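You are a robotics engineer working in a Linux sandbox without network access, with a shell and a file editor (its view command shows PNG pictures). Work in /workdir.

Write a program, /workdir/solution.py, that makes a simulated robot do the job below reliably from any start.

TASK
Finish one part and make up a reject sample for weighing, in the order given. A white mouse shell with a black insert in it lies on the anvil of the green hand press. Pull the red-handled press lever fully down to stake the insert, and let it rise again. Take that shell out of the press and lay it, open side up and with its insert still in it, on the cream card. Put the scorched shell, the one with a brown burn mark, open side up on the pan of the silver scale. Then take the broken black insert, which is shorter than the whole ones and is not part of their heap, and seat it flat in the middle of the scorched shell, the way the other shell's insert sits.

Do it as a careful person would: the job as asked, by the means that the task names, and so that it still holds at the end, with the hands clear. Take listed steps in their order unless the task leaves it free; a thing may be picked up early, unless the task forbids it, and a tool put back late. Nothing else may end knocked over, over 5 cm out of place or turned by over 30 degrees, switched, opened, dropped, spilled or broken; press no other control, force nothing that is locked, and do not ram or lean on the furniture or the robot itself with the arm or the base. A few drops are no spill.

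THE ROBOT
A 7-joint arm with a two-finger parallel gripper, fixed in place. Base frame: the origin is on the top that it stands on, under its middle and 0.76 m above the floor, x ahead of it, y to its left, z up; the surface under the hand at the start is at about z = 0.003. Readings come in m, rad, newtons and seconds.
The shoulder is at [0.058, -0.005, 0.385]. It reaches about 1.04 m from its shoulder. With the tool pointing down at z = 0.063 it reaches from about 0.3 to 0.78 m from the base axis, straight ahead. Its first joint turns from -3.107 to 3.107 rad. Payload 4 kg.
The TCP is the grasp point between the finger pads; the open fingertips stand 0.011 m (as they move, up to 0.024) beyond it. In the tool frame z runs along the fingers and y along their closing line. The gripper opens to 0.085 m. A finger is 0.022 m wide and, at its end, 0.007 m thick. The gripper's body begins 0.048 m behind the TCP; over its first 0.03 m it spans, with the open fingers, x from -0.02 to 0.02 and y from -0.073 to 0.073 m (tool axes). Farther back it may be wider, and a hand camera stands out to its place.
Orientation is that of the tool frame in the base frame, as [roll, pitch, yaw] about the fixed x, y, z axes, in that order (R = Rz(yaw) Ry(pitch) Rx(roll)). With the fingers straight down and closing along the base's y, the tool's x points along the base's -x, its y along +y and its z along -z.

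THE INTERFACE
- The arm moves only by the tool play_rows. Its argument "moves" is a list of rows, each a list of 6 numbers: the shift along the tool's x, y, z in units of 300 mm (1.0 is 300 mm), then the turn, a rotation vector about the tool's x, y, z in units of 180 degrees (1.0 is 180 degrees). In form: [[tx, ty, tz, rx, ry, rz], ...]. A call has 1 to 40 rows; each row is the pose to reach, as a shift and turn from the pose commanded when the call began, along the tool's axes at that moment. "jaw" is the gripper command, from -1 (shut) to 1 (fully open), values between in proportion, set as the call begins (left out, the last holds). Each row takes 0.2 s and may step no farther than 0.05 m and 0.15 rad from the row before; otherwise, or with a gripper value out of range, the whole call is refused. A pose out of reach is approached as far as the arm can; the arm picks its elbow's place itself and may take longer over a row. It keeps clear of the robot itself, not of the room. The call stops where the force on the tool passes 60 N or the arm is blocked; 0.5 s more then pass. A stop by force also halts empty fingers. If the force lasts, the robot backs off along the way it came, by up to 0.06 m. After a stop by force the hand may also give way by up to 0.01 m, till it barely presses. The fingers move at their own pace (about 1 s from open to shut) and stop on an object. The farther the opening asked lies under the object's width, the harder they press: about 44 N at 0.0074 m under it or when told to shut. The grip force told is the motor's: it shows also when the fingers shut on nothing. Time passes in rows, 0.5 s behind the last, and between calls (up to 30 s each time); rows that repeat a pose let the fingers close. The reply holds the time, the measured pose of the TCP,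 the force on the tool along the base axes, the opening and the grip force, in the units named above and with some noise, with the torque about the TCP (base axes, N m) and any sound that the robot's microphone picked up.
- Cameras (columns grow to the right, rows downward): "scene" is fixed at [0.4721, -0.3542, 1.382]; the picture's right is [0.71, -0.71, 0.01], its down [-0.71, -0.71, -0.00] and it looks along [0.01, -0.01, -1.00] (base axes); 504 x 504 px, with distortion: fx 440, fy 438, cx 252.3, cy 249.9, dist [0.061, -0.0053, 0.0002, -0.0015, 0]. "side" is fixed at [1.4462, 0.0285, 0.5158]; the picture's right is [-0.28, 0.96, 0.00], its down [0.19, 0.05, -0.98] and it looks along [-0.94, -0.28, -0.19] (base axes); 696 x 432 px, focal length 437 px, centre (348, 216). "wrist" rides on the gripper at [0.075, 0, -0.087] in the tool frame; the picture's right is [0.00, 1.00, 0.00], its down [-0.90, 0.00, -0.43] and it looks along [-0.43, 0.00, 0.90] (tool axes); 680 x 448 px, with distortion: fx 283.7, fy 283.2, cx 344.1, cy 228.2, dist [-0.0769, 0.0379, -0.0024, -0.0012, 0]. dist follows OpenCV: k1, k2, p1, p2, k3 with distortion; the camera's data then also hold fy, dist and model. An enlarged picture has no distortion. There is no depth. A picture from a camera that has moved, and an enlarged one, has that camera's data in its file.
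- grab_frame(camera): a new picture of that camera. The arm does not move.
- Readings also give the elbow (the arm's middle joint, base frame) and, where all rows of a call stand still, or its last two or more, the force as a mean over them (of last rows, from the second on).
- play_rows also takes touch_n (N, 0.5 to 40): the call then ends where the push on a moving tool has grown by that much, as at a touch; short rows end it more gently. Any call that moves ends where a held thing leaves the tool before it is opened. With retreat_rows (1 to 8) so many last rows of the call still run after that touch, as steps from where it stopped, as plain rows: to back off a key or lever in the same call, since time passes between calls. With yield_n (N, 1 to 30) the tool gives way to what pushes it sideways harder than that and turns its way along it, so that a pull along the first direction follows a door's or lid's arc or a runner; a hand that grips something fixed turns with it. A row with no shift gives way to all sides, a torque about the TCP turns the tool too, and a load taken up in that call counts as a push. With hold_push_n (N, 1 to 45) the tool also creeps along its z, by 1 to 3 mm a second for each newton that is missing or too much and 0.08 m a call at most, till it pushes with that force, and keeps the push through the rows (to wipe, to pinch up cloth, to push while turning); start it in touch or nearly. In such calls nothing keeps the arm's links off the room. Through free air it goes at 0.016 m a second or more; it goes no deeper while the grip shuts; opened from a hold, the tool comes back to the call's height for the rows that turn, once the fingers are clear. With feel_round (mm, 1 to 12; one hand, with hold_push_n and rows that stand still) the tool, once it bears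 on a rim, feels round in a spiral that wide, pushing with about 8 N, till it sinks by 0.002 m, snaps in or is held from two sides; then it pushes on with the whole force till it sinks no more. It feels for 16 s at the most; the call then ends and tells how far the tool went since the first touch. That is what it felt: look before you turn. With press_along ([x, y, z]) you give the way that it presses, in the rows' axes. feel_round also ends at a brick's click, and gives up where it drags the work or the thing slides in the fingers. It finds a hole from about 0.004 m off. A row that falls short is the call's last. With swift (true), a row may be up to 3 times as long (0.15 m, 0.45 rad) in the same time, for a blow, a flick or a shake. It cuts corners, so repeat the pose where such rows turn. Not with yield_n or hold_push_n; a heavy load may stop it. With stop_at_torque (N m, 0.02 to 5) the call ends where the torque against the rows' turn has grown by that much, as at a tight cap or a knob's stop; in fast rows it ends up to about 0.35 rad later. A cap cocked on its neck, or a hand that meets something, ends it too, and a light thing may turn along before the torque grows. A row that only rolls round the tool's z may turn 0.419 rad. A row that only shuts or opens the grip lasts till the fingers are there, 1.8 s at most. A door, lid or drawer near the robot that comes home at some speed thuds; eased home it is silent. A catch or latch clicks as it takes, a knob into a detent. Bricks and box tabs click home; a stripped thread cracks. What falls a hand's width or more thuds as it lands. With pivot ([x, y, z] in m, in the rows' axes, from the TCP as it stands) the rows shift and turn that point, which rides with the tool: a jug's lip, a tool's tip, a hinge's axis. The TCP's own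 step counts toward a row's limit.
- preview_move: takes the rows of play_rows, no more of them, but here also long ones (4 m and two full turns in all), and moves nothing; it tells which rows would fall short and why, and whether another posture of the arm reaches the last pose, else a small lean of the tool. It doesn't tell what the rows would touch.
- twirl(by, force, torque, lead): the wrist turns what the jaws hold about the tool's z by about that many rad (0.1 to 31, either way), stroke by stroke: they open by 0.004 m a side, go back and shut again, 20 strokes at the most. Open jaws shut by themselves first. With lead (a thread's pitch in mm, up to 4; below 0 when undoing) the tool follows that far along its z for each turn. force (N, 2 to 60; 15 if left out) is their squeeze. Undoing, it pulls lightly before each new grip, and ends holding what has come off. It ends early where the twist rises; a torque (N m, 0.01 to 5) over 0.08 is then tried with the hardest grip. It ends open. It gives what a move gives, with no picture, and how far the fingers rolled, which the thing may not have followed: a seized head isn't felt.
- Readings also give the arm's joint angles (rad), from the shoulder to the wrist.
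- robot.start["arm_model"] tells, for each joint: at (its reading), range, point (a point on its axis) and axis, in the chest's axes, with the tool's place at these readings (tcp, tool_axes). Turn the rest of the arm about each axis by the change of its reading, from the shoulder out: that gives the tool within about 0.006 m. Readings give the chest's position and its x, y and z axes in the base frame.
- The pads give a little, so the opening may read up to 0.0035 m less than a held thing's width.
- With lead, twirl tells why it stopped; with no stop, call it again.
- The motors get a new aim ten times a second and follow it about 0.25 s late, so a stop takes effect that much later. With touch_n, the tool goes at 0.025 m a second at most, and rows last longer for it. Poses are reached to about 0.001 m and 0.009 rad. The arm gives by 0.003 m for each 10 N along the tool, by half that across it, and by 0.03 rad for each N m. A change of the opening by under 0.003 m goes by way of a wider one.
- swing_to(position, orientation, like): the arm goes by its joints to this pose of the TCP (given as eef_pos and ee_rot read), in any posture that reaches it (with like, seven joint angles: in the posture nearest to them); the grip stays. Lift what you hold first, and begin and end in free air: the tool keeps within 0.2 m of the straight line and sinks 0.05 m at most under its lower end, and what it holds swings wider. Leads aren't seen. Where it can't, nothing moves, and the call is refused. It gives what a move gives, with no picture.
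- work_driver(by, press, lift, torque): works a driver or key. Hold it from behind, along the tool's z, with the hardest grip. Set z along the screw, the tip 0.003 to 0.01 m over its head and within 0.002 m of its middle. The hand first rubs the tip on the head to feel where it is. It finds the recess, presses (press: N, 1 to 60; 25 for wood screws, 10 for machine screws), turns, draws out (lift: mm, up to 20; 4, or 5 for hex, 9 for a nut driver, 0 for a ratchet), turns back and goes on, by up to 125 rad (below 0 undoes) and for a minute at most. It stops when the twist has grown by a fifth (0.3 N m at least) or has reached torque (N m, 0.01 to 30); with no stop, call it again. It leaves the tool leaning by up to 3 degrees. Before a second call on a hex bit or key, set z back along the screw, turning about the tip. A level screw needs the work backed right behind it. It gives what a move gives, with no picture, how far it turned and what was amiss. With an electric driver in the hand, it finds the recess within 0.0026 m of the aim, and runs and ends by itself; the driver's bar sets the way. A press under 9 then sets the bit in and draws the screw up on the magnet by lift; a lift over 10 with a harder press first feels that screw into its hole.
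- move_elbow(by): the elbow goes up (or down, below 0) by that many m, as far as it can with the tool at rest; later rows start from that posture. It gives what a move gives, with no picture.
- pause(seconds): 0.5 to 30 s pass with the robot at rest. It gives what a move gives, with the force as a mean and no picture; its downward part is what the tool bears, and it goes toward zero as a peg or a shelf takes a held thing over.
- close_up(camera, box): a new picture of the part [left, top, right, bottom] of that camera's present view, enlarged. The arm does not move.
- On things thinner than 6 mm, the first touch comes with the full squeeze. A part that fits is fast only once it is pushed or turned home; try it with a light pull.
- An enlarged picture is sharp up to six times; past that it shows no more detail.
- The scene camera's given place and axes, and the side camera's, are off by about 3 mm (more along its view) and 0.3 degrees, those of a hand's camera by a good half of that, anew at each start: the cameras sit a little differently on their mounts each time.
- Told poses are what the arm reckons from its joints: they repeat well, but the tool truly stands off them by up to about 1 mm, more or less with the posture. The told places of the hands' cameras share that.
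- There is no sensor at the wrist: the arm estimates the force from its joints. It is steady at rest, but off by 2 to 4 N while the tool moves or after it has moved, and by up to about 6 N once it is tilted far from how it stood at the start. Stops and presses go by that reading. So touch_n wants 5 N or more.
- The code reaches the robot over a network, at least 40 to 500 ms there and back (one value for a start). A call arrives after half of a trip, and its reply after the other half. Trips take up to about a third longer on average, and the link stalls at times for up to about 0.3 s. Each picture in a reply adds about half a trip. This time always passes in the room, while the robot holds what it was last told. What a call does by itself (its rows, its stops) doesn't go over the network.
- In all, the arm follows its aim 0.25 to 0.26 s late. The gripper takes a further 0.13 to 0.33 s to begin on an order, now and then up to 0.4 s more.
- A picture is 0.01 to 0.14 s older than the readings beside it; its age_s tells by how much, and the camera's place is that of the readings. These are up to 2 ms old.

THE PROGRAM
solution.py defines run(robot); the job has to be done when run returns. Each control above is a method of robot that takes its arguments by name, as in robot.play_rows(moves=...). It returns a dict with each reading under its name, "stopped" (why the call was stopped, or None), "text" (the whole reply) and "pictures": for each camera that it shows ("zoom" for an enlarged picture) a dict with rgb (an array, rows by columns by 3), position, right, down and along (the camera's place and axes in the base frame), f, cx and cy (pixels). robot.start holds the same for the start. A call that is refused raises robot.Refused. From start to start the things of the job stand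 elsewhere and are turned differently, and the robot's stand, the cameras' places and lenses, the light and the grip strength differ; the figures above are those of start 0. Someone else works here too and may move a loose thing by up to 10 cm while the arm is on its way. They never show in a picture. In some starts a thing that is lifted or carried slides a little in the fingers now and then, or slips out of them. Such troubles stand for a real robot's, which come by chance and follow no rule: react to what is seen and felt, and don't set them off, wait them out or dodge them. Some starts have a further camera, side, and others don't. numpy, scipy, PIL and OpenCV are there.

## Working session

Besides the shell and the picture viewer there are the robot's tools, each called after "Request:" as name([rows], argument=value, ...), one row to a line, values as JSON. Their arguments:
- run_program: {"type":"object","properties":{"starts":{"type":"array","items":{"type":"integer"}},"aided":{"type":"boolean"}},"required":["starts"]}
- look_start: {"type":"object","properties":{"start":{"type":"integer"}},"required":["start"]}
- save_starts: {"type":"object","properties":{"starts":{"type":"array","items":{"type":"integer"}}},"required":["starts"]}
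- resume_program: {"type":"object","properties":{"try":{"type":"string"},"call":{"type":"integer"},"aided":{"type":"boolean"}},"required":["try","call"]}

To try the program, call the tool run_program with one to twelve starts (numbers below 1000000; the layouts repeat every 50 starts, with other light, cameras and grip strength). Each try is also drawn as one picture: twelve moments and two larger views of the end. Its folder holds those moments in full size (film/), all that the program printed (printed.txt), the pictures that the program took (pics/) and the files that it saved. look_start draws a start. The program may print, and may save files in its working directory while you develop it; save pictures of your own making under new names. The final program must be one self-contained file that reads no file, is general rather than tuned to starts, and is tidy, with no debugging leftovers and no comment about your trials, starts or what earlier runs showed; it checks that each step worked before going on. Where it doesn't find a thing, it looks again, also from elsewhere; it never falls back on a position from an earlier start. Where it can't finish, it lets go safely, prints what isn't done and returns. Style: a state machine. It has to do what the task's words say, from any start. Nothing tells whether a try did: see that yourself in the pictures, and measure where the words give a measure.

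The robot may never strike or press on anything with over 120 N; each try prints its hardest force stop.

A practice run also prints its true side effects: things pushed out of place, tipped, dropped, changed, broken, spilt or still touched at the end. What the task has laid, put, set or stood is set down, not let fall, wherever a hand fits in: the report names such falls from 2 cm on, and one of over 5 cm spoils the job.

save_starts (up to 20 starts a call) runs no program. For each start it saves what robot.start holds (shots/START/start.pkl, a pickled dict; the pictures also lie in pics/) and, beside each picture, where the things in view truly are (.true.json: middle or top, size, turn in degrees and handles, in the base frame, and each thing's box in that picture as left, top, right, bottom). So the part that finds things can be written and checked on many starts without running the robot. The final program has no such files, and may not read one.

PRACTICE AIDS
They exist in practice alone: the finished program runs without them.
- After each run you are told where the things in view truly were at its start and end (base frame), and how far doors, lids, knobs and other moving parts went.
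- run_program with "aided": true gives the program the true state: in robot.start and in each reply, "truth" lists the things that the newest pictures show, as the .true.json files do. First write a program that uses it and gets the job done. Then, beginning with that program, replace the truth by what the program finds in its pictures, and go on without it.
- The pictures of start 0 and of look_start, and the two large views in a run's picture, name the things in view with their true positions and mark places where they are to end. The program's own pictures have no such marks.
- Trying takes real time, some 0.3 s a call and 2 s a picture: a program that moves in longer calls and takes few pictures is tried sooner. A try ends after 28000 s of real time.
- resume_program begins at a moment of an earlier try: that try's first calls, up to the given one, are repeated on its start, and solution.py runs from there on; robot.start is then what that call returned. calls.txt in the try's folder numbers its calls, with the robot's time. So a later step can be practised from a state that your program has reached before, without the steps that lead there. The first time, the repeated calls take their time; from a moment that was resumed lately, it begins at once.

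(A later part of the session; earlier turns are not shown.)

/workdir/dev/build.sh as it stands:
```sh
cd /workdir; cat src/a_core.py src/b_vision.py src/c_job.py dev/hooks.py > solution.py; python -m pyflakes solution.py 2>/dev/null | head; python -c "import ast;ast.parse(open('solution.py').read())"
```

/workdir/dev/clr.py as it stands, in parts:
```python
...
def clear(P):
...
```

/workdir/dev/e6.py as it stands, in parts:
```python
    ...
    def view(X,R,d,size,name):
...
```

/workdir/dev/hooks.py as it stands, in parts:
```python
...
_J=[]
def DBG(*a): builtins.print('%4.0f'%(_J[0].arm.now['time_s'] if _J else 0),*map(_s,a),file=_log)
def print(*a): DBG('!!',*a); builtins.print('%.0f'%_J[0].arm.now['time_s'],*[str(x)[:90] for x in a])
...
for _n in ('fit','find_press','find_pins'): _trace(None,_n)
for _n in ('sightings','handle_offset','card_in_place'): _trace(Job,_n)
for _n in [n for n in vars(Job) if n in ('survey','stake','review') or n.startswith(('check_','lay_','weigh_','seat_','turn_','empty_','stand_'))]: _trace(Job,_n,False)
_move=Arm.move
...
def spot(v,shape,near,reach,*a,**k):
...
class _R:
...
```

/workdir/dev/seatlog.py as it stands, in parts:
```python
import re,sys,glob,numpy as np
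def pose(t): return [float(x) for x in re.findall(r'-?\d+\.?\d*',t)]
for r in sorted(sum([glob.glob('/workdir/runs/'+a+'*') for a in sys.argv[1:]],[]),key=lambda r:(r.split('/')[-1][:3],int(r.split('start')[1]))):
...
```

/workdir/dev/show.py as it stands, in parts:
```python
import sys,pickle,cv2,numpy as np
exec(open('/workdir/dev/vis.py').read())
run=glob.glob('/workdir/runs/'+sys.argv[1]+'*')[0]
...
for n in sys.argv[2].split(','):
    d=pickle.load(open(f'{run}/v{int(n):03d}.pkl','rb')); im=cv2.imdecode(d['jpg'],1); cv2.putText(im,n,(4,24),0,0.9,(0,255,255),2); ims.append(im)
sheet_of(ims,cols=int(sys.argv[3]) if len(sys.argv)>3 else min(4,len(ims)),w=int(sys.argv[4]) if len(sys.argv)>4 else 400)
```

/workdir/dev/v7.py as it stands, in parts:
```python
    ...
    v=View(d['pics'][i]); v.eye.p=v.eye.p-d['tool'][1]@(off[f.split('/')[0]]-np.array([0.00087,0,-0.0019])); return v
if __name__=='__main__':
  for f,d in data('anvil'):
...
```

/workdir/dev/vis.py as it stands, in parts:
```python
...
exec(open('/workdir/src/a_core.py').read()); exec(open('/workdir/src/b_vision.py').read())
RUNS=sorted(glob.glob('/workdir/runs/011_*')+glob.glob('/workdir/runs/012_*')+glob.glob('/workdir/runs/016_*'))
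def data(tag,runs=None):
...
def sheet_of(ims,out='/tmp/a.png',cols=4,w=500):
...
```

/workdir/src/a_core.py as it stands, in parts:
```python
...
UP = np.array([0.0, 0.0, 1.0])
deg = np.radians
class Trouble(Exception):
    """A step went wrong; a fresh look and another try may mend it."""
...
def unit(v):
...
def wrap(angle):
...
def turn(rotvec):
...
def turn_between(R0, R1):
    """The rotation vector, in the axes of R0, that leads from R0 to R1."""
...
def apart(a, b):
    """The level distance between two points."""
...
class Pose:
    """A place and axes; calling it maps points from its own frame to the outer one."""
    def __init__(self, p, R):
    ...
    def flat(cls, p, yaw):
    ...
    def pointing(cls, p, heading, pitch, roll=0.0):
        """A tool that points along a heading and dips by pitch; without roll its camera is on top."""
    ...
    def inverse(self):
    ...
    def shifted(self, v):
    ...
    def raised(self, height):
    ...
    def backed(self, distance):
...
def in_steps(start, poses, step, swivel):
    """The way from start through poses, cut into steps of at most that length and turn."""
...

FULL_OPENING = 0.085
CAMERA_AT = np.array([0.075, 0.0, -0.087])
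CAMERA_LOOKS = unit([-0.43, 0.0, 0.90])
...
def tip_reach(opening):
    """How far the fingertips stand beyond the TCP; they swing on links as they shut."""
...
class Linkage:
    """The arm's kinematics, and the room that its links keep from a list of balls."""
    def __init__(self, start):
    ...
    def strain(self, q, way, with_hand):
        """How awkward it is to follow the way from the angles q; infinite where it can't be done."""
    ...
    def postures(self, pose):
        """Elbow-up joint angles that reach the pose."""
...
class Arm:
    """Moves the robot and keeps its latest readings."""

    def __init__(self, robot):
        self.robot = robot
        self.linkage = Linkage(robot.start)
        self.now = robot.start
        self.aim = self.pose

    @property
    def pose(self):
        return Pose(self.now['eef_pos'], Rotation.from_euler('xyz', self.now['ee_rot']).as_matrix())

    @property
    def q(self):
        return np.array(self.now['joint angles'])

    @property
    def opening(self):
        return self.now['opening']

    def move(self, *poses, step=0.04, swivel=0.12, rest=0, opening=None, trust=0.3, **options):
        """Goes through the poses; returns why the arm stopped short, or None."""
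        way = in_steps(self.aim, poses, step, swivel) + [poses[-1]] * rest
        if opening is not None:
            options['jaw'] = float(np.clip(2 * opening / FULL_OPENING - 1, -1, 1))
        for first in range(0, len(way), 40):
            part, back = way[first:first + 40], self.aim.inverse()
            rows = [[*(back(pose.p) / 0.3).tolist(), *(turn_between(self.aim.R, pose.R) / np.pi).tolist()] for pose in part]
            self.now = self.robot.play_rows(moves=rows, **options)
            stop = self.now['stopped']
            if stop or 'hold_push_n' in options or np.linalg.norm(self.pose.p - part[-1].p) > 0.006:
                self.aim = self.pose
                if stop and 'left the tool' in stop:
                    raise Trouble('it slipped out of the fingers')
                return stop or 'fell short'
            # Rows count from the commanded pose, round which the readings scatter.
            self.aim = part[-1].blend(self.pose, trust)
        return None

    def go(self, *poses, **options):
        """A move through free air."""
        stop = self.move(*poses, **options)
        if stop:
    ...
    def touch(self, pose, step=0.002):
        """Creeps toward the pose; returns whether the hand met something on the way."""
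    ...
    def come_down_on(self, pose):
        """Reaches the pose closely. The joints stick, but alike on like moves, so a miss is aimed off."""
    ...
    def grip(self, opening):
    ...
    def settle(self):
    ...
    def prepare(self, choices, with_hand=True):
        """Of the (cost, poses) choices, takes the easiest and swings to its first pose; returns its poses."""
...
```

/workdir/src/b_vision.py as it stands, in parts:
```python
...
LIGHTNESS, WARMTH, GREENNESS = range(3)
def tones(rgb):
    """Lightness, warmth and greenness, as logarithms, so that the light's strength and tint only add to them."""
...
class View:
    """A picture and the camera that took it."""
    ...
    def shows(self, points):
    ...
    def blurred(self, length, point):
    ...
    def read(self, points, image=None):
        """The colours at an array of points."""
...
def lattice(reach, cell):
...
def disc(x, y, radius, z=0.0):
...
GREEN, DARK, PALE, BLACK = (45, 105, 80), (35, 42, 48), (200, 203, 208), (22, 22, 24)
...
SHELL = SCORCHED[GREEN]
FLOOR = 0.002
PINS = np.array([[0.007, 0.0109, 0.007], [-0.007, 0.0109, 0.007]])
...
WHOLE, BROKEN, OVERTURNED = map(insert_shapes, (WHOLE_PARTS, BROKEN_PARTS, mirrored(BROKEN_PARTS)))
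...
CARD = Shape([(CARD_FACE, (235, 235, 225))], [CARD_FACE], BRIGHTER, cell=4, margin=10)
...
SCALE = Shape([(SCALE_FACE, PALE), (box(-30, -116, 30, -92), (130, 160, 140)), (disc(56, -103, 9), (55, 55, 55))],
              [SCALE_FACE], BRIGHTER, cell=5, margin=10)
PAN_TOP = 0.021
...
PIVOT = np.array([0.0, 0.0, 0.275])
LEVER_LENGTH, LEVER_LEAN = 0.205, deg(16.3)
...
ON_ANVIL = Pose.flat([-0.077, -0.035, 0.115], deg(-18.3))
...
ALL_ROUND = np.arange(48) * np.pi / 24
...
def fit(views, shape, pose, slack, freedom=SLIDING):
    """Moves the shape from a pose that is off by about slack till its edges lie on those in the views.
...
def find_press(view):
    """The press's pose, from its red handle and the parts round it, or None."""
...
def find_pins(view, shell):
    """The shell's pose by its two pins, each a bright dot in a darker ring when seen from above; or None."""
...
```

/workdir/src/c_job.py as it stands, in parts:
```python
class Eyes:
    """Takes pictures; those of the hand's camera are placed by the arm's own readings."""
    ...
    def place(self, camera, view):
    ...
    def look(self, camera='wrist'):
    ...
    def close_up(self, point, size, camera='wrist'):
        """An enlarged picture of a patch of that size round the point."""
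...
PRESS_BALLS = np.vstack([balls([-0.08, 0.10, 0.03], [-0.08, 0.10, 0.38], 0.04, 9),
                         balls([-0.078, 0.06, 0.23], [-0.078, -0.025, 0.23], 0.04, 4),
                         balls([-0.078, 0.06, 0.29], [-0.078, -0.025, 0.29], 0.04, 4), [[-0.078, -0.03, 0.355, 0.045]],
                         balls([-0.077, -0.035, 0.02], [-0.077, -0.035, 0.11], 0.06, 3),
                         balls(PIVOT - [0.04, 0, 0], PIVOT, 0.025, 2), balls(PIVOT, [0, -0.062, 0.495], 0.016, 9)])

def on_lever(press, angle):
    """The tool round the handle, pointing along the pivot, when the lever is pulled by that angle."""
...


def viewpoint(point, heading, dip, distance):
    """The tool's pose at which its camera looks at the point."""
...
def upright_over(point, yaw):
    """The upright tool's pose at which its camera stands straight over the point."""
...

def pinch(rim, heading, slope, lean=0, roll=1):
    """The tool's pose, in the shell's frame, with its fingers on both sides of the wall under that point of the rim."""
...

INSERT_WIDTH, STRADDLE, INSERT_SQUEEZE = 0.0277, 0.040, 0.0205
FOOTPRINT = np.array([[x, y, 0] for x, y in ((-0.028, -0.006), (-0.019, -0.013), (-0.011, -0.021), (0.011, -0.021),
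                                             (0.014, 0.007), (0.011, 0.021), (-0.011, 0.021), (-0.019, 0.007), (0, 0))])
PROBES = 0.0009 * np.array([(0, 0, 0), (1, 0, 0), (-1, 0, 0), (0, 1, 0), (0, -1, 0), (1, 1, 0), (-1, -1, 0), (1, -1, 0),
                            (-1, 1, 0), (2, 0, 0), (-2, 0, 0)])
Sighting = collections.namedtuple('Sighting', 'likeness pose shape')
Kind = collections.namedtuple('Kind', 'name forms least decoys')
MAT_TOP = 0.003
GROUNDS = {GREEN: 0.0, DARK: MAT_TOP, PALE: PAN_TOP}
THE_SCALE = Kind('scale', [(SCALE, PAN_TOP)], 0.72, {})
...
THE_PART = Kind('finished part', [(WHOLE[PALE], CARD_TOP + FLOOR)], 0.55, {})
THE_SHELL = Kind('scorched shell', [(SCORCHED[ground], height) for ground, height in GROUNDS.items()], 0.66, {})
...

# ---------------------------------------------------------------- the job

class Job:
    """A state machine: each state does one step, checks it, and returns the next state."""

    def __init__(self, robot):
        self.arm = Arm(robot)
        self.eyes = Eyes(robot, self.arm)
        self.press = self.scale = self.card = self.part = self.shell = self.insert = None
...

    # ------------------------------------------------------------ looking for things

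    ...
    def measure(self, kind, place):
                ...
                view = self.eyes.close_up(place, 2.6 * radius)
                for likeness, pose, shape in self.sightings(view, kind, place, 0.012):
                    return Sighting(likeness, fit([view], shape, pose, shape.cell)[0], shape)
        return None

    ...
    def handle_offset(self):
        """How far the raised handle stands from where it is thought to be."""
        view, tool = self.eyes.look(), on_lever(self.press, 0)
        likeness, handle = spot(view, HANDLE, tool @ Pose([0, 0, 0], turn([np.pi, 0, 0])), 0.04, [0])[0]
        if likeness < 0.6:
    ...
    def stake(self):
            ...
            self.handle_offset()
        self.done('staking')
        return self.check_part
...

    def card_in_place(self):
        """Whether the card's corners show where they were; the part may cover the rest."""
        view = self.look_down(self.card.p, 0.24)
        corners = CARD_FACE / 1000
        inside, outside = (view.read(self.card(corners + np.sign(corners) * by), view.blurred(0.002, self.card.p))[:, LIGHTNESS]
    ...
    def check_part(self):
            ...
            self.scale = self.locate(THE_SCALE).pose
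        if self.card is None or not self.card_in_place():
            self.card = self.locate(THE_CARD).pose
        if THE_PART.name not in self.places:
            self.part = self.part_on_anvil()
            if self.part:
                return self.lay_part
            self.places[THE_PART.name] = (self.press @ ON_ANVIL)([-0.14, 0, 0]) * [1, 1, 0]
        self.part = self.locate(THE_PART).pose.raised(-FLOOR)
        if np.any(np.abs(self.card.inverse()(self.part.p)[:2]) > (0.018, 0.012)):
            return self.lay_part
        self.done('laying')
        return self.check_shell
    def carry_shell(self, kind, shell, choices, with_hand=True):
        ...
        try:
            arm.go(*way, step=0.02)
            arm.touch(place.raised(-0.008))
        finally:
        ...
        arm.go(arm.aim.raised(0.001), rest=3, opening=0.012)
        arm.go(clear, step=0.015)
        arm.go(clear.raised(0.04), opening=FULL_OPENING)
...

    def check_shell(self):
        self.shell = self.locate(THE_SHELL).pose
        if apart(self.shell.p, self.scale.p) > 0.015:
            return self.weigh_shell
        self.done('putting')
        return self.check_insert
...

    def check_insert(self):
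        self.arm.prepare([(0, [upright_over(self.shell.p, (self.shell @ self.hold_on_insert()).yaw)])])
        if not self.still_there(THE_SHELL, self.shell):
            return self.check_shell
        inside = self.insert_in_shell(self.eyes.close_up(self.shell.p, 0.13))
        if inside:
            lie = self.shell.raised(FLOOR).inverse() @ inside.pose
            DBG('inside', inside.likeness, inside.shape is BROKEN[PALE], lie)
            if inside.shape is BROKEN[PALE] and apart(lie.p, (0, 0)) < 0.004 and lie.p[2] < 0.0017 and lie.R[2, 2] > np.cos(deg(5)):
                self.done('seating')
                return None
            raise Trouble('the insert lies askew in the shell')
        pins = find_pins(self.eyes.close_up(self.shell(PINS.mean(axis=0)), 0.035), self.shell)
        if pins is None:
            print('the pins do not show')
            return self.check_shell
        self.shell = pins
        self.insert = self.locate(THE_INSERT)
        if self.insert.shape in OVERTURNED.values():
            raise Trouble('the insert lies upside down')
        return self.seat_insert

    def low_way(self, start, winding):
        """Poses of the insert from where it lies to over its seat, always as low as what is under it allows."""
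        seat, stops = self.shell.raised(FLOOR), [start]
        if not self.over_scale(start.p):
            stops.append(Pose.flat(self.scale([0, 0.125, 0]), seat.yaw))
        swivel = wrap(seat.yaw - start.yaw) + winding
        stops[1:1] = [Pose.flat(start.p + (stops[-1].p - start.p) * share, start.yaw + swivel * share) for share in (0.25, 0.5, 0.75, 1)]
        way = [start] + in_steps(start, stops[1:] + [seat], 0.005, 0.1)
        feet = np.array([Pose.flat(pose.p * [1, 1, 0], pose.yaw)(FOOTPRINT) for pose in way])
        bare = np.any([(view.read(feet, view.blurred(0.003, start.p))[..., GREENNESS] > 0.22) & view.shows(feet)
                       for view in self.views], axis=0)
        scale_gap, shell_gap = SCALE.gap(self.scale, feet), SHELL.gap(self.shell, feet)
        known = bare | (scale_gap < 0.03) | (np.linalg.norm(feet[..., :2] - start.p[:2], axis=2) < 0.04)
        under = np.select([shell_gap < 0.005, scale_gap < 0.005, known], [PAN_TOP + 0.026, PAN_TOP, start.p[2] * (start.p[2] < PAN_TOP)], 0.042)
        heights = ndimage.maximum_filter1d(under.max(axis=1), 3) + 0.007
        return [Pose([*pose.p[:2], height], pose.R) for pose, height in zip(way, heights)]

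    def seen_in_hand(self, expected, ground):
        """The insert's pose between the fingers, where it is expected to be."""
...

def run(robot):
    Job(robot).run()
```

```bash
cd /workdir; ls runs/012_start11 | head -30 | tr '\n' ' '; grep -n -i "lever\|def stake" runs/012_start11/solution.py | cut -c1-180 | head; ls runs/012_start11/*.txt; head -24 runs/012_start11/log.txt | cut -c1-200; grep -n "stop" runs/021_start3/log.txt | head -2 | cut -c1-200
```

```text
00_survey.pkl 01_handle.pkl 02_down.pkl 03_down.pkl 04_handle_after.pkl 05_card.pkl 06_anvil.pkl 07_pregrasp_press.pkl 08_held_press.pkl 09_carry_press.pkl 10_carry_press.pkl 11_carry_press.pkl 12_carry_press.pkl 13_carry_scene.pkl 14_laid.pkl 15_pan.pkl 16_reject.pkl 17_pregrasp_table.pkl 18_held_table.pkl 19_carry_table.pkl 20_carry_table.pkl 21_carry_table.pkl 22_carry_scene.pkl 23_onpan.pkl 24_insert.pkl 25_preinsert.pkl 26_inhand.pkl 27_pins.pkl 28_seating.pkl 29_released.pkl 313:LEVER_BALLS=balls([0,0,0.275],[0,-0.062,0.495],0.016,9)
326:def lever(P,th,back=0,rad=.205):
340:            if o is not None and t['name'] not in('press lever','mouse shell seat') and (apart(o[k],t[k])>0.004): print('      moved',t['name'],o[k],o.get('yaw'),'->',t[k],t.ge
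374:    P=Pose.flat([*T['press lever']['pivot'][:2],0],bearing(T['press lever']['axis']))
376:    obstacles(np.vstack([PRESS_BALLS,LEVER_BALLS]))
379:    a.prepare([(0,[lever(P,0,.12)]+[lever(P,t) for t in range(0,111,10)])],with_hand=False); s.show('swung')
381:    a.go(lever(P,0),touch_n=10); a.grip(0.036)
382:    a.go(*[lever(P,t) for t in range(4,97,4)]); s.show('pulled')
383:    a.move(*[lever(P,t) for t in range(98,121,2)],touch_n=25); s.show('bottom'); s.pic('down','scene'); print('lever',T['press lever']['now'])
384:    a.move(a.aim,rest=10,hold_push_n=35,press_along=[0,1,0]); s.show('push'); s.pic('down','scene'); print('lever',T['press lever']['now'],a.now.get('mean force'))
runs/012_start11/calls.txt
runs/012_start11/log.txt
runs/012_start11/printed.txt
      truth mouse shell [0.666, 0.607, 0.129] 41.0 0 [0.115, 0.143]
      truth batch card [0.511, 0.423, 0.003] 56.0 0 [0.003, 0.004]
      truth bench scale pan [0.369, 0.564, 0.021] 45.0 None None
      truth scorched mouse shell [0.222, 0.682, 0.014] -81.0 0 [0.0, 0.028]
      truth broken button insert [0.148, 0.552, 0.002] 6.0 0 [0.0, 0.004]
swung      t 12 err [0. 0. 0.] F [1.6, 0.2, -0.5] op 0.0851 0.0 q [ 0.56  0.79 -0.05  1.52 -2.53  0.82  2.45]  
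pulled     t 26 err [ 0.9 -0.7  1.1] F [0.3, -0.9, 2.3] op 0.0365 1.9 q [ 0.43  1.7  -0.37  0.35 -1.9   0.63  0.46]  
bottom     t 30 err [0. 0. 0.] F [3.0, 0.3, 3.8] op 0.0365 1.1 q [ 0.46  1.78 -0.47  0.32 -1.95  0.65  0.26] ['heard: thud'] stopped in row 12: the force on the tool changed by as much as was asked; t
lever 104.0
push       t 34 err [0. 0. 0.] F [-1.1, -0.3, 5.6] op 0.0369 2.4 q [ 0.47  1.82 -0.52  0.29 -1.98  0.66  0.34]  stopped in row 11: the arm was blocked (hand on something outside); the commanded pose i
lever 105.1 [14.44, -5.63, 15.03]
angle 106.18652775333061
back       t 44 err [-0.2  0.8 -0.1] F [0.0, 0.7, 2.2] op 0.0851 0.0 q [ 0.52  0.79 -0.1   1.52 -2.52  0.8   2.48]  
lever -0.0
      truth batch card [0.511, 0.423, 0.003] 56.0 0 [0.003, 0.004]
swung      t 58 err [0. 0. 0.] F [0.4, -1.1, 0.9] op 0.0851 0.1 q [ 0.48  0.94 -0.35  1.85  0.05 -0.73  0.3 ]  
      truth mouse shell [0.666, 0.607, 0.129] 41.0 0 [0.115, 0.143]
swung      t 64 err [0. 0. 0.] F [-0.5, 0.4, 1.3] op 0.0851 0.1 q [ 0.57  0.79 -0.22  1.31  0.07  0.52 -0.76]  
at         t 68 err [-0.3 -0.2  0.7] F [-1.0, 0.1, 1.1] op 0.0175 0.1 q [ 0.64  1.1  -0.19  1.04  0.08  0.47 -0.74]  
shut       t 71 err [-0.  -0.2  0.3] F [-0.7, -0.5, 2.0] op 0.0023 26.0 q [ 0.64  1.1  -0.19  1.05  0.08  0.47 -0.74]  
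      truth mouse shell [0.666, 0.607, 0.129] 40.0 0 [0.115, 0.144]
carry      t 72 err [-0.1 -0.3 -0. ] F [-1.7, -0.5, 1.5] op 0.0023 25.4 q [ 0.64  1.09 -0.19  1.04  0.08  0.47 -0.74]  
      truth mouse shell [0.666, 0.607, 0.132] 40.0 0 [0.117, 0.147]
      want  [0.666 0.607 0.118] 41.0
20:  35      move 13 <578.4 -758.7 126.8 y-120.5 t90.0> at <562.4 -785.9 167.8 y-119.9 t88.0> op 0.036 1.6 F [-1.6 -0.3 4.5] stopped in row 12: the force on the tool changed b [heard: thud]
21:  39      move 1 <562.4 -785.9 167.8 y-119.9 t88.0> at <561.7 -784.5 164.7 y-120.2 t85.8> op 0.0372 1.4 F [-1.7 -3.1 4.9] stopped in row 11: the arm was blocked (hand on so 
```

```bash
cd /workdir; cat > dev/pins.py <<'E'
exec(open('/workdir/dev/vis.py').read())
import re
def load(run,n):
    d=pickle.load(open(f'{run}/v{int(n):03d}.pkl','rb')); v=View.__new__(View)
    v.rgb=cv2.imdecode(d['jpg'],1)[...,::-1]; v.colours=tones(v.rgb); v.size=np.array(v.rgb.shape[1::-1]); v.eye=Pose(*d['eye']); v.focal,v.centre,v.lens=d['focal'],d['centre'],d['lens']; v.tool=Pose(*d['tool']); return v
def P(t):
    x=[float(k) for k in re.findall(r'-?\d+\.?\d*',t)]; return Pose.flat(np.array(x[:3])/1000,deg(x[3]))
if __name__=='__main__' and len(sys.argv)>1:
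  ims=[]
  for a in sys.argv[1:]:
    run=glob.glob('/workdir/runs/'+a)[0]
    l=[l for l in open(run+'/log.txt') if 'find_pins' in l][0]
    v=load(run,re.search(r'view(\d+)',l)[1]); ps=[P(t) for t in re.findall(r'<[^>]*>',l)]
    pts=ps[0](PINS.mean(axis=0)+lattice(0.012,0.00006)[100:-100]); im=v.read(pts,np.float32(v.rgb))[...,::-1]
    im=np.ascontiguousarray(np.clip((im-im.mean())*2.5+128,0,255).astype(np.uint8))
    if len(ps)>1:
      for pin in ps[1](PINS):
        u=(ps[0].inverse()(pin)-PINS.mean(axis=0))[:2]/0.00006+[im.shape[1]//2,im.shape[0]//2]; cv2.circle(im,(int(u[0]),int(u[1])),22,(0,0,255),1)
    cv2.putText(im,a,(4,18),0,0.6,(0,255,255),2); ims.append(im)
  sheet_of(ims,cols=3,w=400)
E
python3 dev/pins.py 021_start{3,4,5,6,7,8,10,12} 020_start2
```

```text
(no output)
```

View /tmp/a.png

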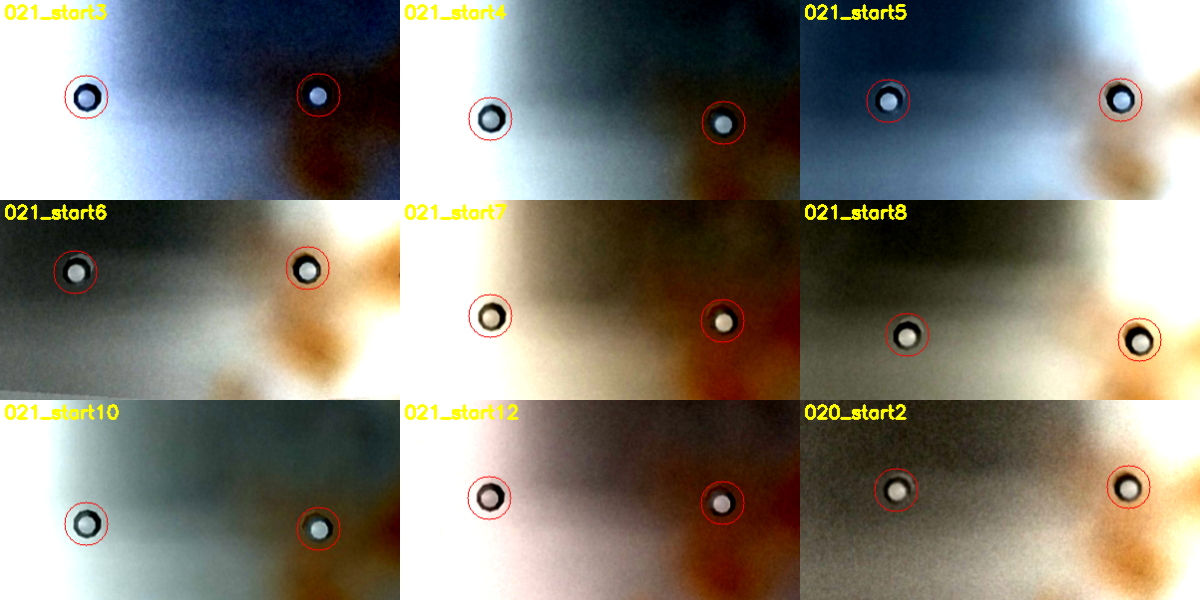

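```bash
cd /workdir; cat > /tmp/t.py <<'E'
import sys; sys.argv=sys.argv[:1]
exec(open('/workdir/dev/pins.py').read())
for run in sorted(glob.glob('runs/02[01]_*')):
    L=open(run+'/log.txt').read().split('\n')
    k=[i for i,l in enumerate(L) if re.search(r'fit \[view\d+ view\d+\]',l)]
    if not k: continue
    l=L[k[0]]; n=int(re.search(r'view(\d+)',l)[1]); ins=P(re.findall(r'<[^>]*>',l)[1])
    sh=P(re.findall(r'<[^>]*>',[l for l in L if 'find_pins' in l and 'None' not in l][-1])[1])
    v=load(run,n-1); im=v.blurred(0.0005,sh.p)
    def t(pose,pts): 
        return v.read(pose(np.array(pts)/1000),im)
    def f(c): return '%5.2f %5.2f %5.2f'%tuple(c)
    wall=np.median(t(sh,[[x,y,10] for x in(-45,-35,-25) for y in (-22,22)]),axis=0)
    keys=t(ins,[[x,-9,2.6] for x in(-8,-4,4,8)]+[[-21,-6,2.6]])
    nose=t(sh,[[x,y,14] for x in(46,50,54) for y in (-17,-5,5,17)]); nose=nose[nose[:,0]<np.median(nose[:,0])+.1]
    print(run[9:],'wall',f(wall),'| keys',f(np.median(keys,0)-wall),'maxW %.2f'%(keys-wall)[:,1].max(),'| nose',f(np.median(nose,0)-wall),'minW %.2f'%(nose-wall)[:,1].min(),'| green',f(np.median(t(Pose.flat(sh.p*[1,1,0],deg(-45)),[[x,130,0] for x in(-30,0,30)]),0)-wall))
E
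python3 /tmp/t.py
```

```text
start0 wall  5.12  0.04 -0.00 | keys -1.30  0.02 -0.00 maxW 0.07 | nose -1.42  0.38 -0.03 minW 0.32 | green -1.01 -0.53  0.45
start1 wall  5.49  0.10 -0.00 | keys -0.66  0.01 -0.00 maxW 0.05 | nose -1.71  0.27 -0.01 minW 0.05 | green -1.30 -0.53  0.48
start2 wall  5.21  0.05  0.01 | keys -1.32  0.02 -0.01 maxW 0.10 | nose -1.39  0.39 -0.03 minW 0.27 | green -0.95 -0.49  0.47
start10 wall  5.40 -0.05  0.02 | keys -0.64  0.02  0.00 maxW 0.02 | nose -1.64  0.27 -0.02 minW 0.11 | green -1.25 -0.55  0.48
start12 wall  5.41  0.05 -0.01 | keys -1.66  0.07  0.00 maxW 0.07 | nose -0.84  0.12 -0.03 minW 0.08 | green -1.31 -0.54  0.48
start3 wall  5.45 -0.13 -0.01 | keys -0.71 -0.01 -0.02 maxW 0.02 | nose -0.89  0.07 -0.05 minW -0.02 | green -1.34 -0.57  0.49
start4 wall  5.43 -0.08  0.01 | keys -0.69  0.02 -0.01 maxW 0.02 | nose -1.68  0.30 -0.02 minW 0.01 | green -1.33 -0.55  0.47
start5 wall  5.21 -0.14  0.00 | keys -1.37 -0.01 -0.02 maxW 0.05 | nose -1.36  0.40 -0.06 minW 0.38 | green -0.96 -0.53  0.47
start6 wall  5.21 -0.02  0.01 | keys -1.30  0.02 -0.01 maxW 0.10 | nose -1.13  0.41  0.01 minW 0.23 | green -1.02 -0.52  0.47
start7 wall  5.56  0.04  0.02 | keys -0.59  0.05 -0.01 maxW 0.13 | nose -1.47  0.34 -0.04 minW 0.27 | green -1.24 -0.48  0.47
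start8 wall  5.31  0.04  0.02 | keys -1.27  0.04 -0.00 maxW 0.09 | nose -1.49  0.53 -0.07 minW 0.51 | green -0.90 -0.49  0.44
start9 wall  5.23  0.05 -0.00 | keys -1.35  0.04 -0.00 maxW 0.13 | nose -1.46  0.48 -0.04 minW 0.45 | green -0.99 -0.52  0.48
```

```bash
cd /workdir; cp -r src dev/src_v1; python3 - <<'E'
s=open('src/c_job.py').read()

# ---- lever lean
a=s.index("def on_lever("); b=s.index("def viewpoint(")
s=s[:a]+'''def on_lever(press, angle, lean=0.4):
    """The tool round the handle when the lever is pulled by that angle; it leans from the pivot's line to spare reach."""
    out, along = np.array([0, -np.sin(LEVER_LEAN + angle), np.cos(LEVER_LEAN + angle)]), np.array([1.0, 0, 0])
    tool = press @ Pose(PIVOT + out * LEVER_LENGTH, np.column_stack([out, np.cross(along, out), along]))
    return Pose(tool.p, turn(lean * np.cross(tool.R[:, 2], unit(tool.p - SHOULDER))) @ tool.R)


'''+s[b:]
s=s.replace("view, tool = self.eyes.look(), on_lever(self.press, 0)\n","view, tool = self.eyes.look(), on_lever(self.press, 0, lean=0)\n")

a=s.index("INSERT_WIDTH, STRADDLE"); b=s.index("PROBES =")
s=s[:a]+'''INSERT_WIDTH, STRADDLE, INSERT_SQUEEZE = 0.0277, 0.040, 0.0205
FOOTPRINT = disc(0, 0, 0.028)
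'''+s[b:]

a=s.index("    def __init__(self, robot):\n        self.arm = Arm"); b=s.index("    # ------------------------------------------------------------ looking for things")
s=s[:a]+'''    def __init__(self, robot):
        self.arm = Arm(robot)
        self.eyes = Eyes(robot, self.arm)
        self.press = self.scale = self.card = self.part = self.shell = self.insert = self.outline = None
        self.staked = False
        self.load = None
        self.places = {}
        self.views = collections.deque(maxlen=6)
        self.tries = collections.Counter()
        self.steps_done = 0

    def run(self):
        after_trouble = {self.stake: self.survey, self.lay_part: self.check_part, self.weigh_shell: self.check_shell}
        after_trouble.update(dict.fromkeys((self.seat_insert, self.fetch_insert, self.lay_aside, self.turn_over), self.check_insert))
        state = self.survey
        while state and self.tries[state] < MOST_TRIES:
            self.tries[state] += 1
            try:
                state = state()
            except Trouble as trouble:
                print(f'{state.__name__}: {trouble}')
                self.stand_clear()
                state = after_trouble.get(state, state)
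        self.stand_clear()
        print('Not done: ' + ', '.join(STEPS[self.steps_done:]) if state else 'Done.')

    def take_on(self, kind, pose):
        """Notes that the hand holds the thing at that pose."""
        self.load = Load(kind, pose.inverse() @ self.arm.pose)

    def let_go(self, opening):
        if self.load:
            self.places[self.load.kind.name] = (self.arm.pose @ self.load.hold.inverse()).p * [1, 1, 0]
        self.load = None
        self.arm.grip(opening)

    def stand_clear(self):
        """Sets down what the hand holds, and draws back."""
        arm = self.arm
        try:
            if self.load and arm.now['grip_force'] > 5 and arm.opening > 0.001:
                arm.touch(arm.aim.raised(-0.16), step=0.005)
        except Trouble as trouble:
            print(trouble)
        self.let_go(arm.opening + 0.008)
        arm.move(arm.aim.backed(0.06), step=0.015)
        arm.move(arm.aim.backed(0.03), opening=FULL_OPENING)

'''+s[b:]
s=s.replace('''Kind = collections.namedtuple('Kind', 'name forms least decoys')
''','''Kind = collections.namedtuple('Kind', 'name forms least decoys')
Load = collections.namedtuple('Load', 'kind hold')
''')
s=s.replace('''# ---------------------------------------------------------------- the job

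''','''# ---------------------------------------------------------------- the job

STEPS = ('staking the insert', 'laying the part on the card', 'putting the scorched shell on the scale',
         'seating the broken insert', 'the last check')
MOST_TRIES = 14


''')
s=s.replace("self.done('staking')","self.steps_done = 1").replace("self.done('laying')","self.steps_done = 2").replace("self.done('putting')","self.steps_done = 3")

s=s.replace('''                for likeness, pose, shape in self.sightings(view, kind, place, 0.012):
                    return Sighting(likeness, fit([view], shape, pose, shape.cell)[0], shape)
''','''                fitted = [(likeness, measured([view], shape, pose)) for likeness, pose, shape in self.sightings(view, kind, place, 0.012)]
                if fitted:
                    return max(fitted, key=lambda pair: pair[0] + pair[1].likeness)[1]
''')

s=s.replace('''        if THE_PART.name not in self.places:
            self.part = self.part_on_anvil()
            if self.part:
                return self.lay_part
            self.places[THE_PART.name] = (self.press @ ON_ANVIL)([-0.14, 0, 0]) * [1, 1, 0]
''','''        anvil = self.press @ ON_ANVIL
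        if apart(self.places.get(THE_PART.name, anvil.p), anvil.p) < 0.06:
            self.part = self.part_on_anvil()
            if self.part:
                return self.lay_part
            self.places[THE_PART.name] = anvil([-0.14, 0, 0]) * [1, 1, 0]
''')
a=s.index("        try:\n            arm.go(*way, step=0.02)"); b=s.index("        arm.go(clear, step=0.015)")
s=s[:a]+'''        self.take_on(kind, shell)
        arm.go(*way, step=0.02)
        arm.touch(place.raised(-0.008))
        self.let_go(0.012)
'''+s[b:]
s=s.replace('''    def check_shell(self):
''','''    def check_shell(self):
        self.scale = self.locate(THE_SCALE).pose
''')

a=s.index("    def check_insert(self):")
s=s[:a]+'''    def check_insert(self):
        self.views.clear()
        self.arm.prepare([(0, [upright_over(self.shell.p, (self.shell @ self.hold_on_insert()).yaw)])])
        if not self.still_there(THE_SHELL, self.shell):
            return self.check_shell
        above = self.eyes.close_up(self.shell.p, 0.13)
        inside = self.insert_in_shell(above)
        if inside:
            lie = self.shell.raised(FLOOR).inverse() @ inside.pose
            DBG('inside', inside.likeness, inside.shape is BROKEN[PALE], lie)
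            if (inside.shape is BROKEN[PALE] and apart(lie.p, (0, 0)) < 0.004 and abs(lie.yaw) < deg(10) and lie.p[2] < 0.0017
                    and lie.R[2, 2] > np.cos(deg(6))):
                self.steps_done = 4
                return self.review
            self.outline = inside.pose(inside.shape.points)
            return self.fetch_insert
        self.outline = black_patch(above, self.shell.raised(0.008), lambda points: SHELL.gap(self.shell, points) < -0.002)
        if self.outline is not None:
            return self.fetch_insert
        pins = find_pins(self.eyes.close_up(self.shell(PINS.mean(axis=0)), 0.035), self.shell)
        if pins is None:
            print('the pins do not show')
            return self.check_shell
        self.shell = pins
        self.insert = _, insert, shape = self.locate(THE_INSERT)
        self.outline = insert(shape.points)
        if shape in OVERTURNED.values():
            return self.turn_over if self.in_the_open(insert.p) else self.fetch_insert
        return self.seat_insert if self.under_fingers(insert @ self.hold_on_insert(), STRADDLE) <= insert.p[2] else self.fetch_insert

    def ground_under(self, points):
        """How high the scale and the scorched shell stand at the points."""
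        inner, gap = self.shell.inverse()(points), SHELL.gap(self.shell, points)
        walls = np.maximum(0.026 + 1.2 * gap, FLOOR + 0.75 * np.maximum(np.abs(inner[..., 0]) - 0.035, 0))
        on_pin = np.linalg.norm(inner[..., None, :2] - PINS[:, :2], axis=-1).min(axis=-1) < 0.003
        return np.select([on_pin, gap < 0.003, SCALE.gap(self.scale, points) < 0.002],
                         [PAN_TOP + PINS[0, 2], PAN_TOP + np.minimum(walls, 0.026), PAN_TOP], 0.0)

    def under_fingers(self, tool, opening):
        """The highest ground under the upright hand's fingertips."""
        tips = [[x, side * (opening / 2 + y), 0] for x in np.linspace(-0.011, 0.011, 5) for y in (0, 0.0035, 0.007) for side in (1, -1)]
        return self.ground_under(tool(tips)).max()

    def bare(self, points):
        """Which of the points have shown as plain green table."""
        return np.any([(view.read(points, view.blurred(0.003, self.scale.p))[..., GREENNESS] > 0.22) & view.shows(points)
                       for view in self.views], axis=0)

    def in_the_open(self, point):
        return self.bare(point * [1, 1, 0] + disc(0, 0, 0.045)).all()

    def low_way(self, start, goal, winding=0):
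        """Poses of the insert from where it lies to over the goal, always as low as what is under it allows."""
        gate = goal.p if self.over_scale(start.p) == self.over_scale(goal.p) else self.scale([0, 0.125, 0])
        swivel = wrap(goal.yaw - start.yaw) + winding
        stops = [Pose.flat(start.p + (gate - start.p) * share, start.yaw + swivel * share) for share in (0.25, 0.5, 0.75, 1)]
        way = [start] + in_steps(start, stops + [goal], 0.008, 0.1)
        feet = np.array([pose.p * [1, 1, 0] + FOOTPRINT for pose in way])
        scale_gap, shell_gap = SCALE.gap(self.scale, feet), SHELL.gap(self.shell, feet)
        known = self.bare(feet) | (scale_gap < 0.03) | (np.linalg.norm(feet[..., :2] - start.p[:2], axis=2) < 0.04)
        under = np.select([shell_gap < 0.001, scale_gap < 0.001, known], [PAN_TOP + 0.026, PAN_TOP, 0.0], 0.042)
        heights = ndimage.maximum_filter1d(under.max(axis=1), 3) + 0.007
        return [Pose([*pose.p[:2], height], pose.R) for pose, height in zip(way, heights)]

    def grip_insert(self, at, opening):
        """Lowers the fingers on both sides of the insert, as far as its ground lets them, and grips it."""
        arm = self.arm
        arm.go(at.raised(0.045), opening=opening)
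        arm.touch(at.raised(-0.008), step=0.005)
        depth = arm.pose.p[2] - at.p[2]
        DBG('depth', depth * 1000)
        if depth > 0.012:
            raise Trouble('the fingers met something')
        arm.go(Pose([*at.p[:2], arm.pose.p[2]], at.R).backed(0.0006 + tip_reach(INSERT_WIDTH) - tip_reach(opening)))
        arm.grip(INSERT_SQUEEZE)
        if arm.opening < INSERT_WIDTH - 0.003:
            raise Trouble('the fingers did not get the insert')

    def take_insert(self):
        """Grips the insert across its spine; returns its way to the seat."""
        arm, hold, (_, insert, shape) = self.arm, self.hold_on_insert(), self.insert
        self.views.append(self.eyes.look('scene'))
        ways = [self.low_way(insert, self.shell, winding) for winding in (0, 2 * np.pi, -2 * np.pi)
                if abs(wrap(self.shell.yaw - insert.yaw) + winding) < 5.9]
        choices = [(0.01 * len(way), [upright_over(insert.p, (insert @ hold).yaw), insert @ hold] + [pose @ hold for pose in way[::3]])
                   for way in ways]
        chosen = arm.prepare(choices)
        share, insert, _ = measured([self.eyes.close_up(insert.p, 0.07)], shape, insert)
        if share < 0.6:
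            raise Trouble('the insert has moved')
        self.grip_insert(insert @ hold, STRADDLE)
        DBG('vertical', arm.pose.inverse() @ insert)
        self.take_on(THE_INSERT, insert)
        return next(way for way, (_, poses) in zip(ways, choices) if poses is chosen)

    def seen_in_hand(self):
        """The insert's pose between the fingers, or None if it sits far from how it was gripped."""
        expected = self.arm.pose @ self.load.hold.inverse()
        view = self.eyes.close_up(expected.p, 0.06)
        likeness, pose = spot(view, BROKEN[PALE], expected, 0.007, deg(np.arange(-12, 13, 4)))[0]
        seen = measured([view], BROKEN[PALE], pose).pose
        slide = np.linalg.norm(seen(PINS) - expected(PINS), axis=1).max()
        DBG('in hand', self.arm.pose.inverse() @ seen, likeness, slide * 1000)
        return seen if likeness > 0.45 and slide < 0.0012 + 0.0004 * self.tries[self.lay_aside] else None

    def seat_insert(self):
        arm, seat = self.arm, self.shell.raised(FLOOR)
        way = self.take_insert()
        if abs(arm.opening - INSERT_WIDTH) > 0.002:
            return self.lay_aside
        hold = Pose(UP * self.load.hold.p[2], self.hold_on_insert().R)
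        near = 1 + next(k for k, pose in enumerate(way) if apart(pose.p, seat.p) < 0.075)
        arm.go(*[pose @ hold for pose in way[:near]])
        if near > 1 and not self.still_there(THE_SHELL, self.shell):
            return self.lay_aside
        arm.go(*[pose @ hold for pose in way[near - 1:]])
        if arm.touch(seat.raised(0.012) @ hold, step=0.005):
            return self.lay_aside
        seen = self.seen_in_hand()
        if seen is None:
            return self.lay_aside
        self.take_on(THE_INSERT, seen)
        for probe in PROBES:
            target = seat @ Pose.flat(probe, 0) @ self.load.hold
            arm.come_down_on(target.raised(0.0072))
            arm.touch(target.raised(-0.002), step=0.0016)
            DBG('probe', probe * 1000, seat.inverse() @ arm.pose @ self.load.hold.inverse(), arm.pose.p[2])
            if arm.pose.p[2] - target.p[2] < 0.0036:
                self.let_go(arm.opening + 0.005)
                arm.go(arm.aim.raised(0.045), step=0.01)
                arm.grip(FULL_OPENING)
                return self.check_insert
        return self.lay_aside

    def fetch_insert(self):
        """Takes the insert out of a tight place, by whatever grip fits there."""
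        middle = (self.outline.min(axis=0) + self.outline.max(axis=0)) / 2
        middle[2] = self.ground_under(middle * [1, 1, 0])
        if SHELL.gap(self.shell, middle) < 0:
            middle[2] = PAN_TOP + (FLOOR if SHELL.gap(self.shell, middle) < -0.008 else 0)
        grips = []
        for heading, aside in itertools.product(ALL_ROUND[:24], (0, 0.005, -0.005)):
            frame = Pose.flat(middle, heading) @ Pose.flat([aside, 0, 0], 0)
            along, across, _ = frame.inverse()(self.outline).T
            low, high = np.percentile(across[np.abs(along) < 0.013], (0, 100))
            centre, opening = frame([0, (low + high) / 2, 0]), high - low + 0.006
            cost = 400 * max(0, self.under_fingers(Pose.flat(centre, heading), opening) - middle[2])
            cost += 30 * abs(aside) + 100 * (np.ptp(across) - high + low) + 10 * opening
            grips.append((cost, centre, heading, opening))
        grips.sort(key=operator.itemgetter(0))
        _, centre, heading, opening = grips[3 * (self.tries[self.fetch_insert] - 1) % 12]
        DBG('grip', grips[0][0], _, centre, np.degrees(heading), opening)
        tools = [Pose.pointing(centre + UP * tip_reach(opening), heading + end, np.pi / 2) for end in (0, np.pi)]
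        _, at, _ = self.arm.prepare([(0, [at.raised(0.08), at, at.shifted(self.scale.R[:, 1] * 0.05 + UP * 0.03)]) for at in tools])
        self.grip_insert(at, opening)
        self.take_on(THE_INSERT, Pose.flat(centre, 0))
        return self.lay_aside

    def lay_aside(self):
        """Lays the held insert on the open table behind the scale."""
        arm, hold = self.arm, self.load.hold
        start = arm.aim @ hold.inverse()
        spots = self.scale(np.array([(0, 0.165, -PAN_TOP), (0.08, 0.165, -PAN_TOP), (-0.08, 0.165, -PAN_TOP), (0, 0.24, -PAN_TOP)]))
        goal = Pose.flat(max(spots, key=self.in_the_open), start.yaw)
        arm.go(*[pose @ hold for pose in self.low_way(start, goal)])
        arm.touch(goal.raised(-0.01) @ hold)
        self.let_go(arm.opening + 0.008)
        arm.go(arm.aim.raised(0.06), step=0.015)
        arm.grip(FULL_OPENING)
        return self.check_insert

    def turn_over(self):
        """Grips the overturned insert at a slant, stands it on its end leaning over, and lets it lie down."""
        arm, (_, insert, shape) = self.arm, self.insert
        self.views.append(self.eyes.look('scene'))
        choices = []
        for end, swerve in itertools.product((0, np.pi), ALL_ROUND[::4]):
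            heading, last_heading = insert.yaw + end, insert.yaw + end + wrap(swerve)
            at = slanting(insert.p, heading, deg(128))
            down = Pose.pointing(insert.p + UP * 0.05, last_heading, deg(24))
            under_hand = Pose.flat(insert.p, last_heading)([(-x, y, 0) for x in (0.06, 0.1, 0.14, 0.18) for y in (-0.04, 0, 0.04)])
            choices.append((0.3 * abs(wrap(swerve)) + 3 * np.mean(~self.bare(under_hand)),
                            [at.raised(0.06), at, at.raised(0.02), Pose.pointing(insert.p + UP * 0.055, last_heading, np.pi / 2),
                             down, down.raised(-0.035)]))
        _, at, *way, down = arm.prepare(choices)
        if spot(self.eyes.look(), shape, insert, 0.004, [0])[0][0] < 0.4:
            raise Trouble('the insert has moved')
        self.grip_insert(at, STRADDLE)
        self.take_on(THE_INSERT, insert)
        arm.go(*way, step=0.02)
        arm.touch(down.raised(-0.01))
        self.let_go(0.05)
        arm.go(arm.aim.raised(0.1), step=0.02)
        arm.grip(FULL_OPENING)
        return self.check_insert

    def review(self):
        """A last look at the card and the scale, from clear above them."""
        self.look_down((self.card.p + self.scale.p) / 2, 0.33)
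        if self.card_shows(self.views[-1]) and self.still_there(THE_PART, self.part.raised(FLOOR)) and self.still_there(THE_SHELL, self.shell):
            return None
        return self.check_part


def run(robot):
    Job(robot).run()
'''
s=s.replace('''    def card_in_place(self):
        """Whether the card's corners show where they were; the part may cover the rest."""
        view = self.look_down(self.card.p, 0.24)
''','''    def card_shows(self, view):
        """Whether the card's corners show where they were; the part may cover the rest."""
''').replace("not self.card_in_place()","not self.card_shows(self.look_down(self.card.p, 0.24))")
s=s.replace('''def pinch(rim,''','''def slanting(point, heading, pitch):
    """The straddling tool's pose at which the lowest corners of its fingertips stand on both sides of the point."""
    tool = Pose.pointing(point, heading, pitch)
    return tool.shifted(-tool.R @ [-0.011 * np.sign(tool.R[2, 0]), 0, tip_reach(STRADDLE)])


def pinch(rim,''')
open('src/c_job.py','w').write(s)

s=open('src/a_core.py').read()
s=s.replace("FULL_OPENING = 0.085\n","SHOULDER = np.array([0.058, -0.005, 0.385])\nFULL_OPENING = 0.085\n")
open('src/a_core.py','w').write(s)

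s=open('src/b_vision.py').read()
s+='''

def black_patch(view, near, allowed):
    """The points of the largest dark, colourless patch among the allowed ones, if it is as large as an insert; or None."""
    cell = 0.0005
    plan, points = view.plan(near, 0.07, cell)
    region = allowed(points)
    plan = plan - np.median(plan[region & (plan[..., LIGHTNESS] > np.median(plan[region][:, LIGHTNESS]))], axis=0)
    dark = region & (plan[..., LIGHTNESS] < -0.6) & (np.abs(plan[..., WARMTH]) < 0.15) & (plan[..., GREENNESS] < 0.2)
    patches, count = ndimage.label(ndimage.binary_closing(ndimage.binary_opening(dark), iterations=5))
    patch = max((patches == k for k in range(1, count + 1)), key=np.sum, default=dark)
    DBG('patch', patch.sum() * cell ** 2 * 1e6)
    return points[patch] if patch.sum() * cell ** 2 > 2.5e-4 else None
'''
open('src/b_vision.py','w').write(s)

h=open('dev/hooks.py').read()
h=h.replace("'card_in_place'","'card_shows','still_there'").replace("'empty_'","'fetch_'")
h=h[:h.index("def run(robot):")]+'''
def run(robot):
    robot=_R(robot)
    if RESUME:
        import re
        now=robot.pause(seconds=0.5)
        robot.start=pickle.load(open('/workdir/shots/%s/start.pkl'%RESUME.split('start')[1],'rb'))
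    j=Job(robot); _J.append(j)
    if RESUME:
        j.arm.now=now; j.arm.aim=j.arm.pose
        L=open('/workdir/runs/%s/log.txt'%RESUME).read()
        def P(t):
            x=[float(k) for k in re.findall(r'-?\\d+\\.?\\d*',t)]; return Pose.flat(np.array(x[:3])/1000,deg(x[3]))
        j.eyes.mount=Pose(np.array(eval(re.search(r'mount (\\[.*\\])',L)[1]))/1000,j.eyes.mount.R)
        j.set_press(P(re.search(r'find_press.*(<.*>)',L)[1])); j.staked=True
        j.scale=P(re.search(r'fit.*SCALE.*\\[(<.*>)',L)[1]); j.card=P(re.search(r'fit.*CARD.*\\[(<.*>)',L)[1])
        j.part=P(re.findall(r'fit.*WHOLEp.*\\[(<.*>)',L)[-1]).raised(-FLOOR)
        j.places={THE_SCALE.name:j.scale.p,THE_SHELL.name:j.scale.p,THE_PART.name:j.card.p}
        j.survey=j.check_shell
    if DROPS: _drops(j)
    j.run(); DBG('mount',j.eyes.mount.p*1000)
def _drops(j):
    """dev only: lets the insert fall at given (y from the seat, height of its underside) to practise the recoveries"""
    todo=list(DROPS); take=j.take_insert
    def t():
        way=take()
        if todo:
            y,z=todo.pop(0); hold=j.load.hold; seat=j.shell
            k=next(k for k,p in enumerate(way) if apart(p.p,seat.p)<=y/1000+1e-4)
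            j.arm.go(*[p@hold for p in way[:k+1]])
            if z: j.arm.go(Pose([*way[k].p[:2],z/1000],way[k].R)@hold)
            j.arm.grip(0.034); j.arm.settle(); raise Trouble('TEST DROP %s %s'%(y,z))
        return way
    j.take_insert=t
'''
open('dev/hooks.py','w').write(h)
open('dev/build.sh','w').write('''cd /workdir; cat src/a_core.py src/b_vision.py src/c_job.py dev/hooks.py > solution.py
echo "RESUME='$1'; DROPS=[$2]" >> solution.py
python3 -m pyflakes solution.py 2>/dev/null | head; python3 -c "import ast;ast.parse(open('/workdir/solution.py').read())"
''')
E
sh dev/build.sh 021_start12; grep -n " 32[0-9]\.\| 33[01]\." runs/021_start12/calls.txt
cat > /tmp/t.py <<'E'
exec(open('/workdir/dev/vis.py').read()); exec(open('/workdir/src/c_job.py').read())
for n in (0,3,4,11):
  for out in (0,.015,.03):
    st=pickle.load(open(f'/workdir/shots/{n}/start.pkl','rb')); L=Linkage(st)
    press=find_press(View(st['pictures']['scene'])); press=press.shifted(unit(press.p)*out)
    L.obstacles = np.column_stack([press(PRESS_BALLS[:, :3]), PRESS_BALLS[:, 3]])
    poses=[on_lever(press,0).backed(.13)]+[on_lever(press,deg(a)) for a in np.linspace(0,110,13)]
    way=in_steps(poses[0],poses,.05,.15)
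    print(n,out,np.round(min([L.strain(q,way,False) for q in L.postures(poses[0])]),1),[round(np.degrees(np.linalg.norm(turn_between(on_lever(press,a).R,on_lever(press,a,0).R)))) for a in (0,1,1.85)],end=' | ')
E
python3 /tmp/t.py
```

```text
172:172 321.7 s play_rows
173:173 323.6 s play_rows
174:174 325.2 s play_rows
175:175 326.8 s play_rows
176:176 329.0 s play_rows
177:177 330.8 s swing_to
178:178 331.9 s pause
0 0 1.2 [8, 11, 12] | 0 0.015 1.2 [8, 11, 12] | 0 0.03 1.2 [8, 11, 12] | 3 0 1.2 [8, 11, 11] | 3 0.015 1.2 [8, 11, 11] | 3 0.03 1.2 [8, 11, 11] | 4 0 1.2 [8, 11, 12] | 4 0.015 1.2 [8, 11, 12] | 4 0.03 1.2 [8, 11, 12] | 11 0 1.1 [6, 9, 10] | 11 0.015 1.2 [6, 9, 10] | 11 0.03 inf [6, 9, 9] | 
```

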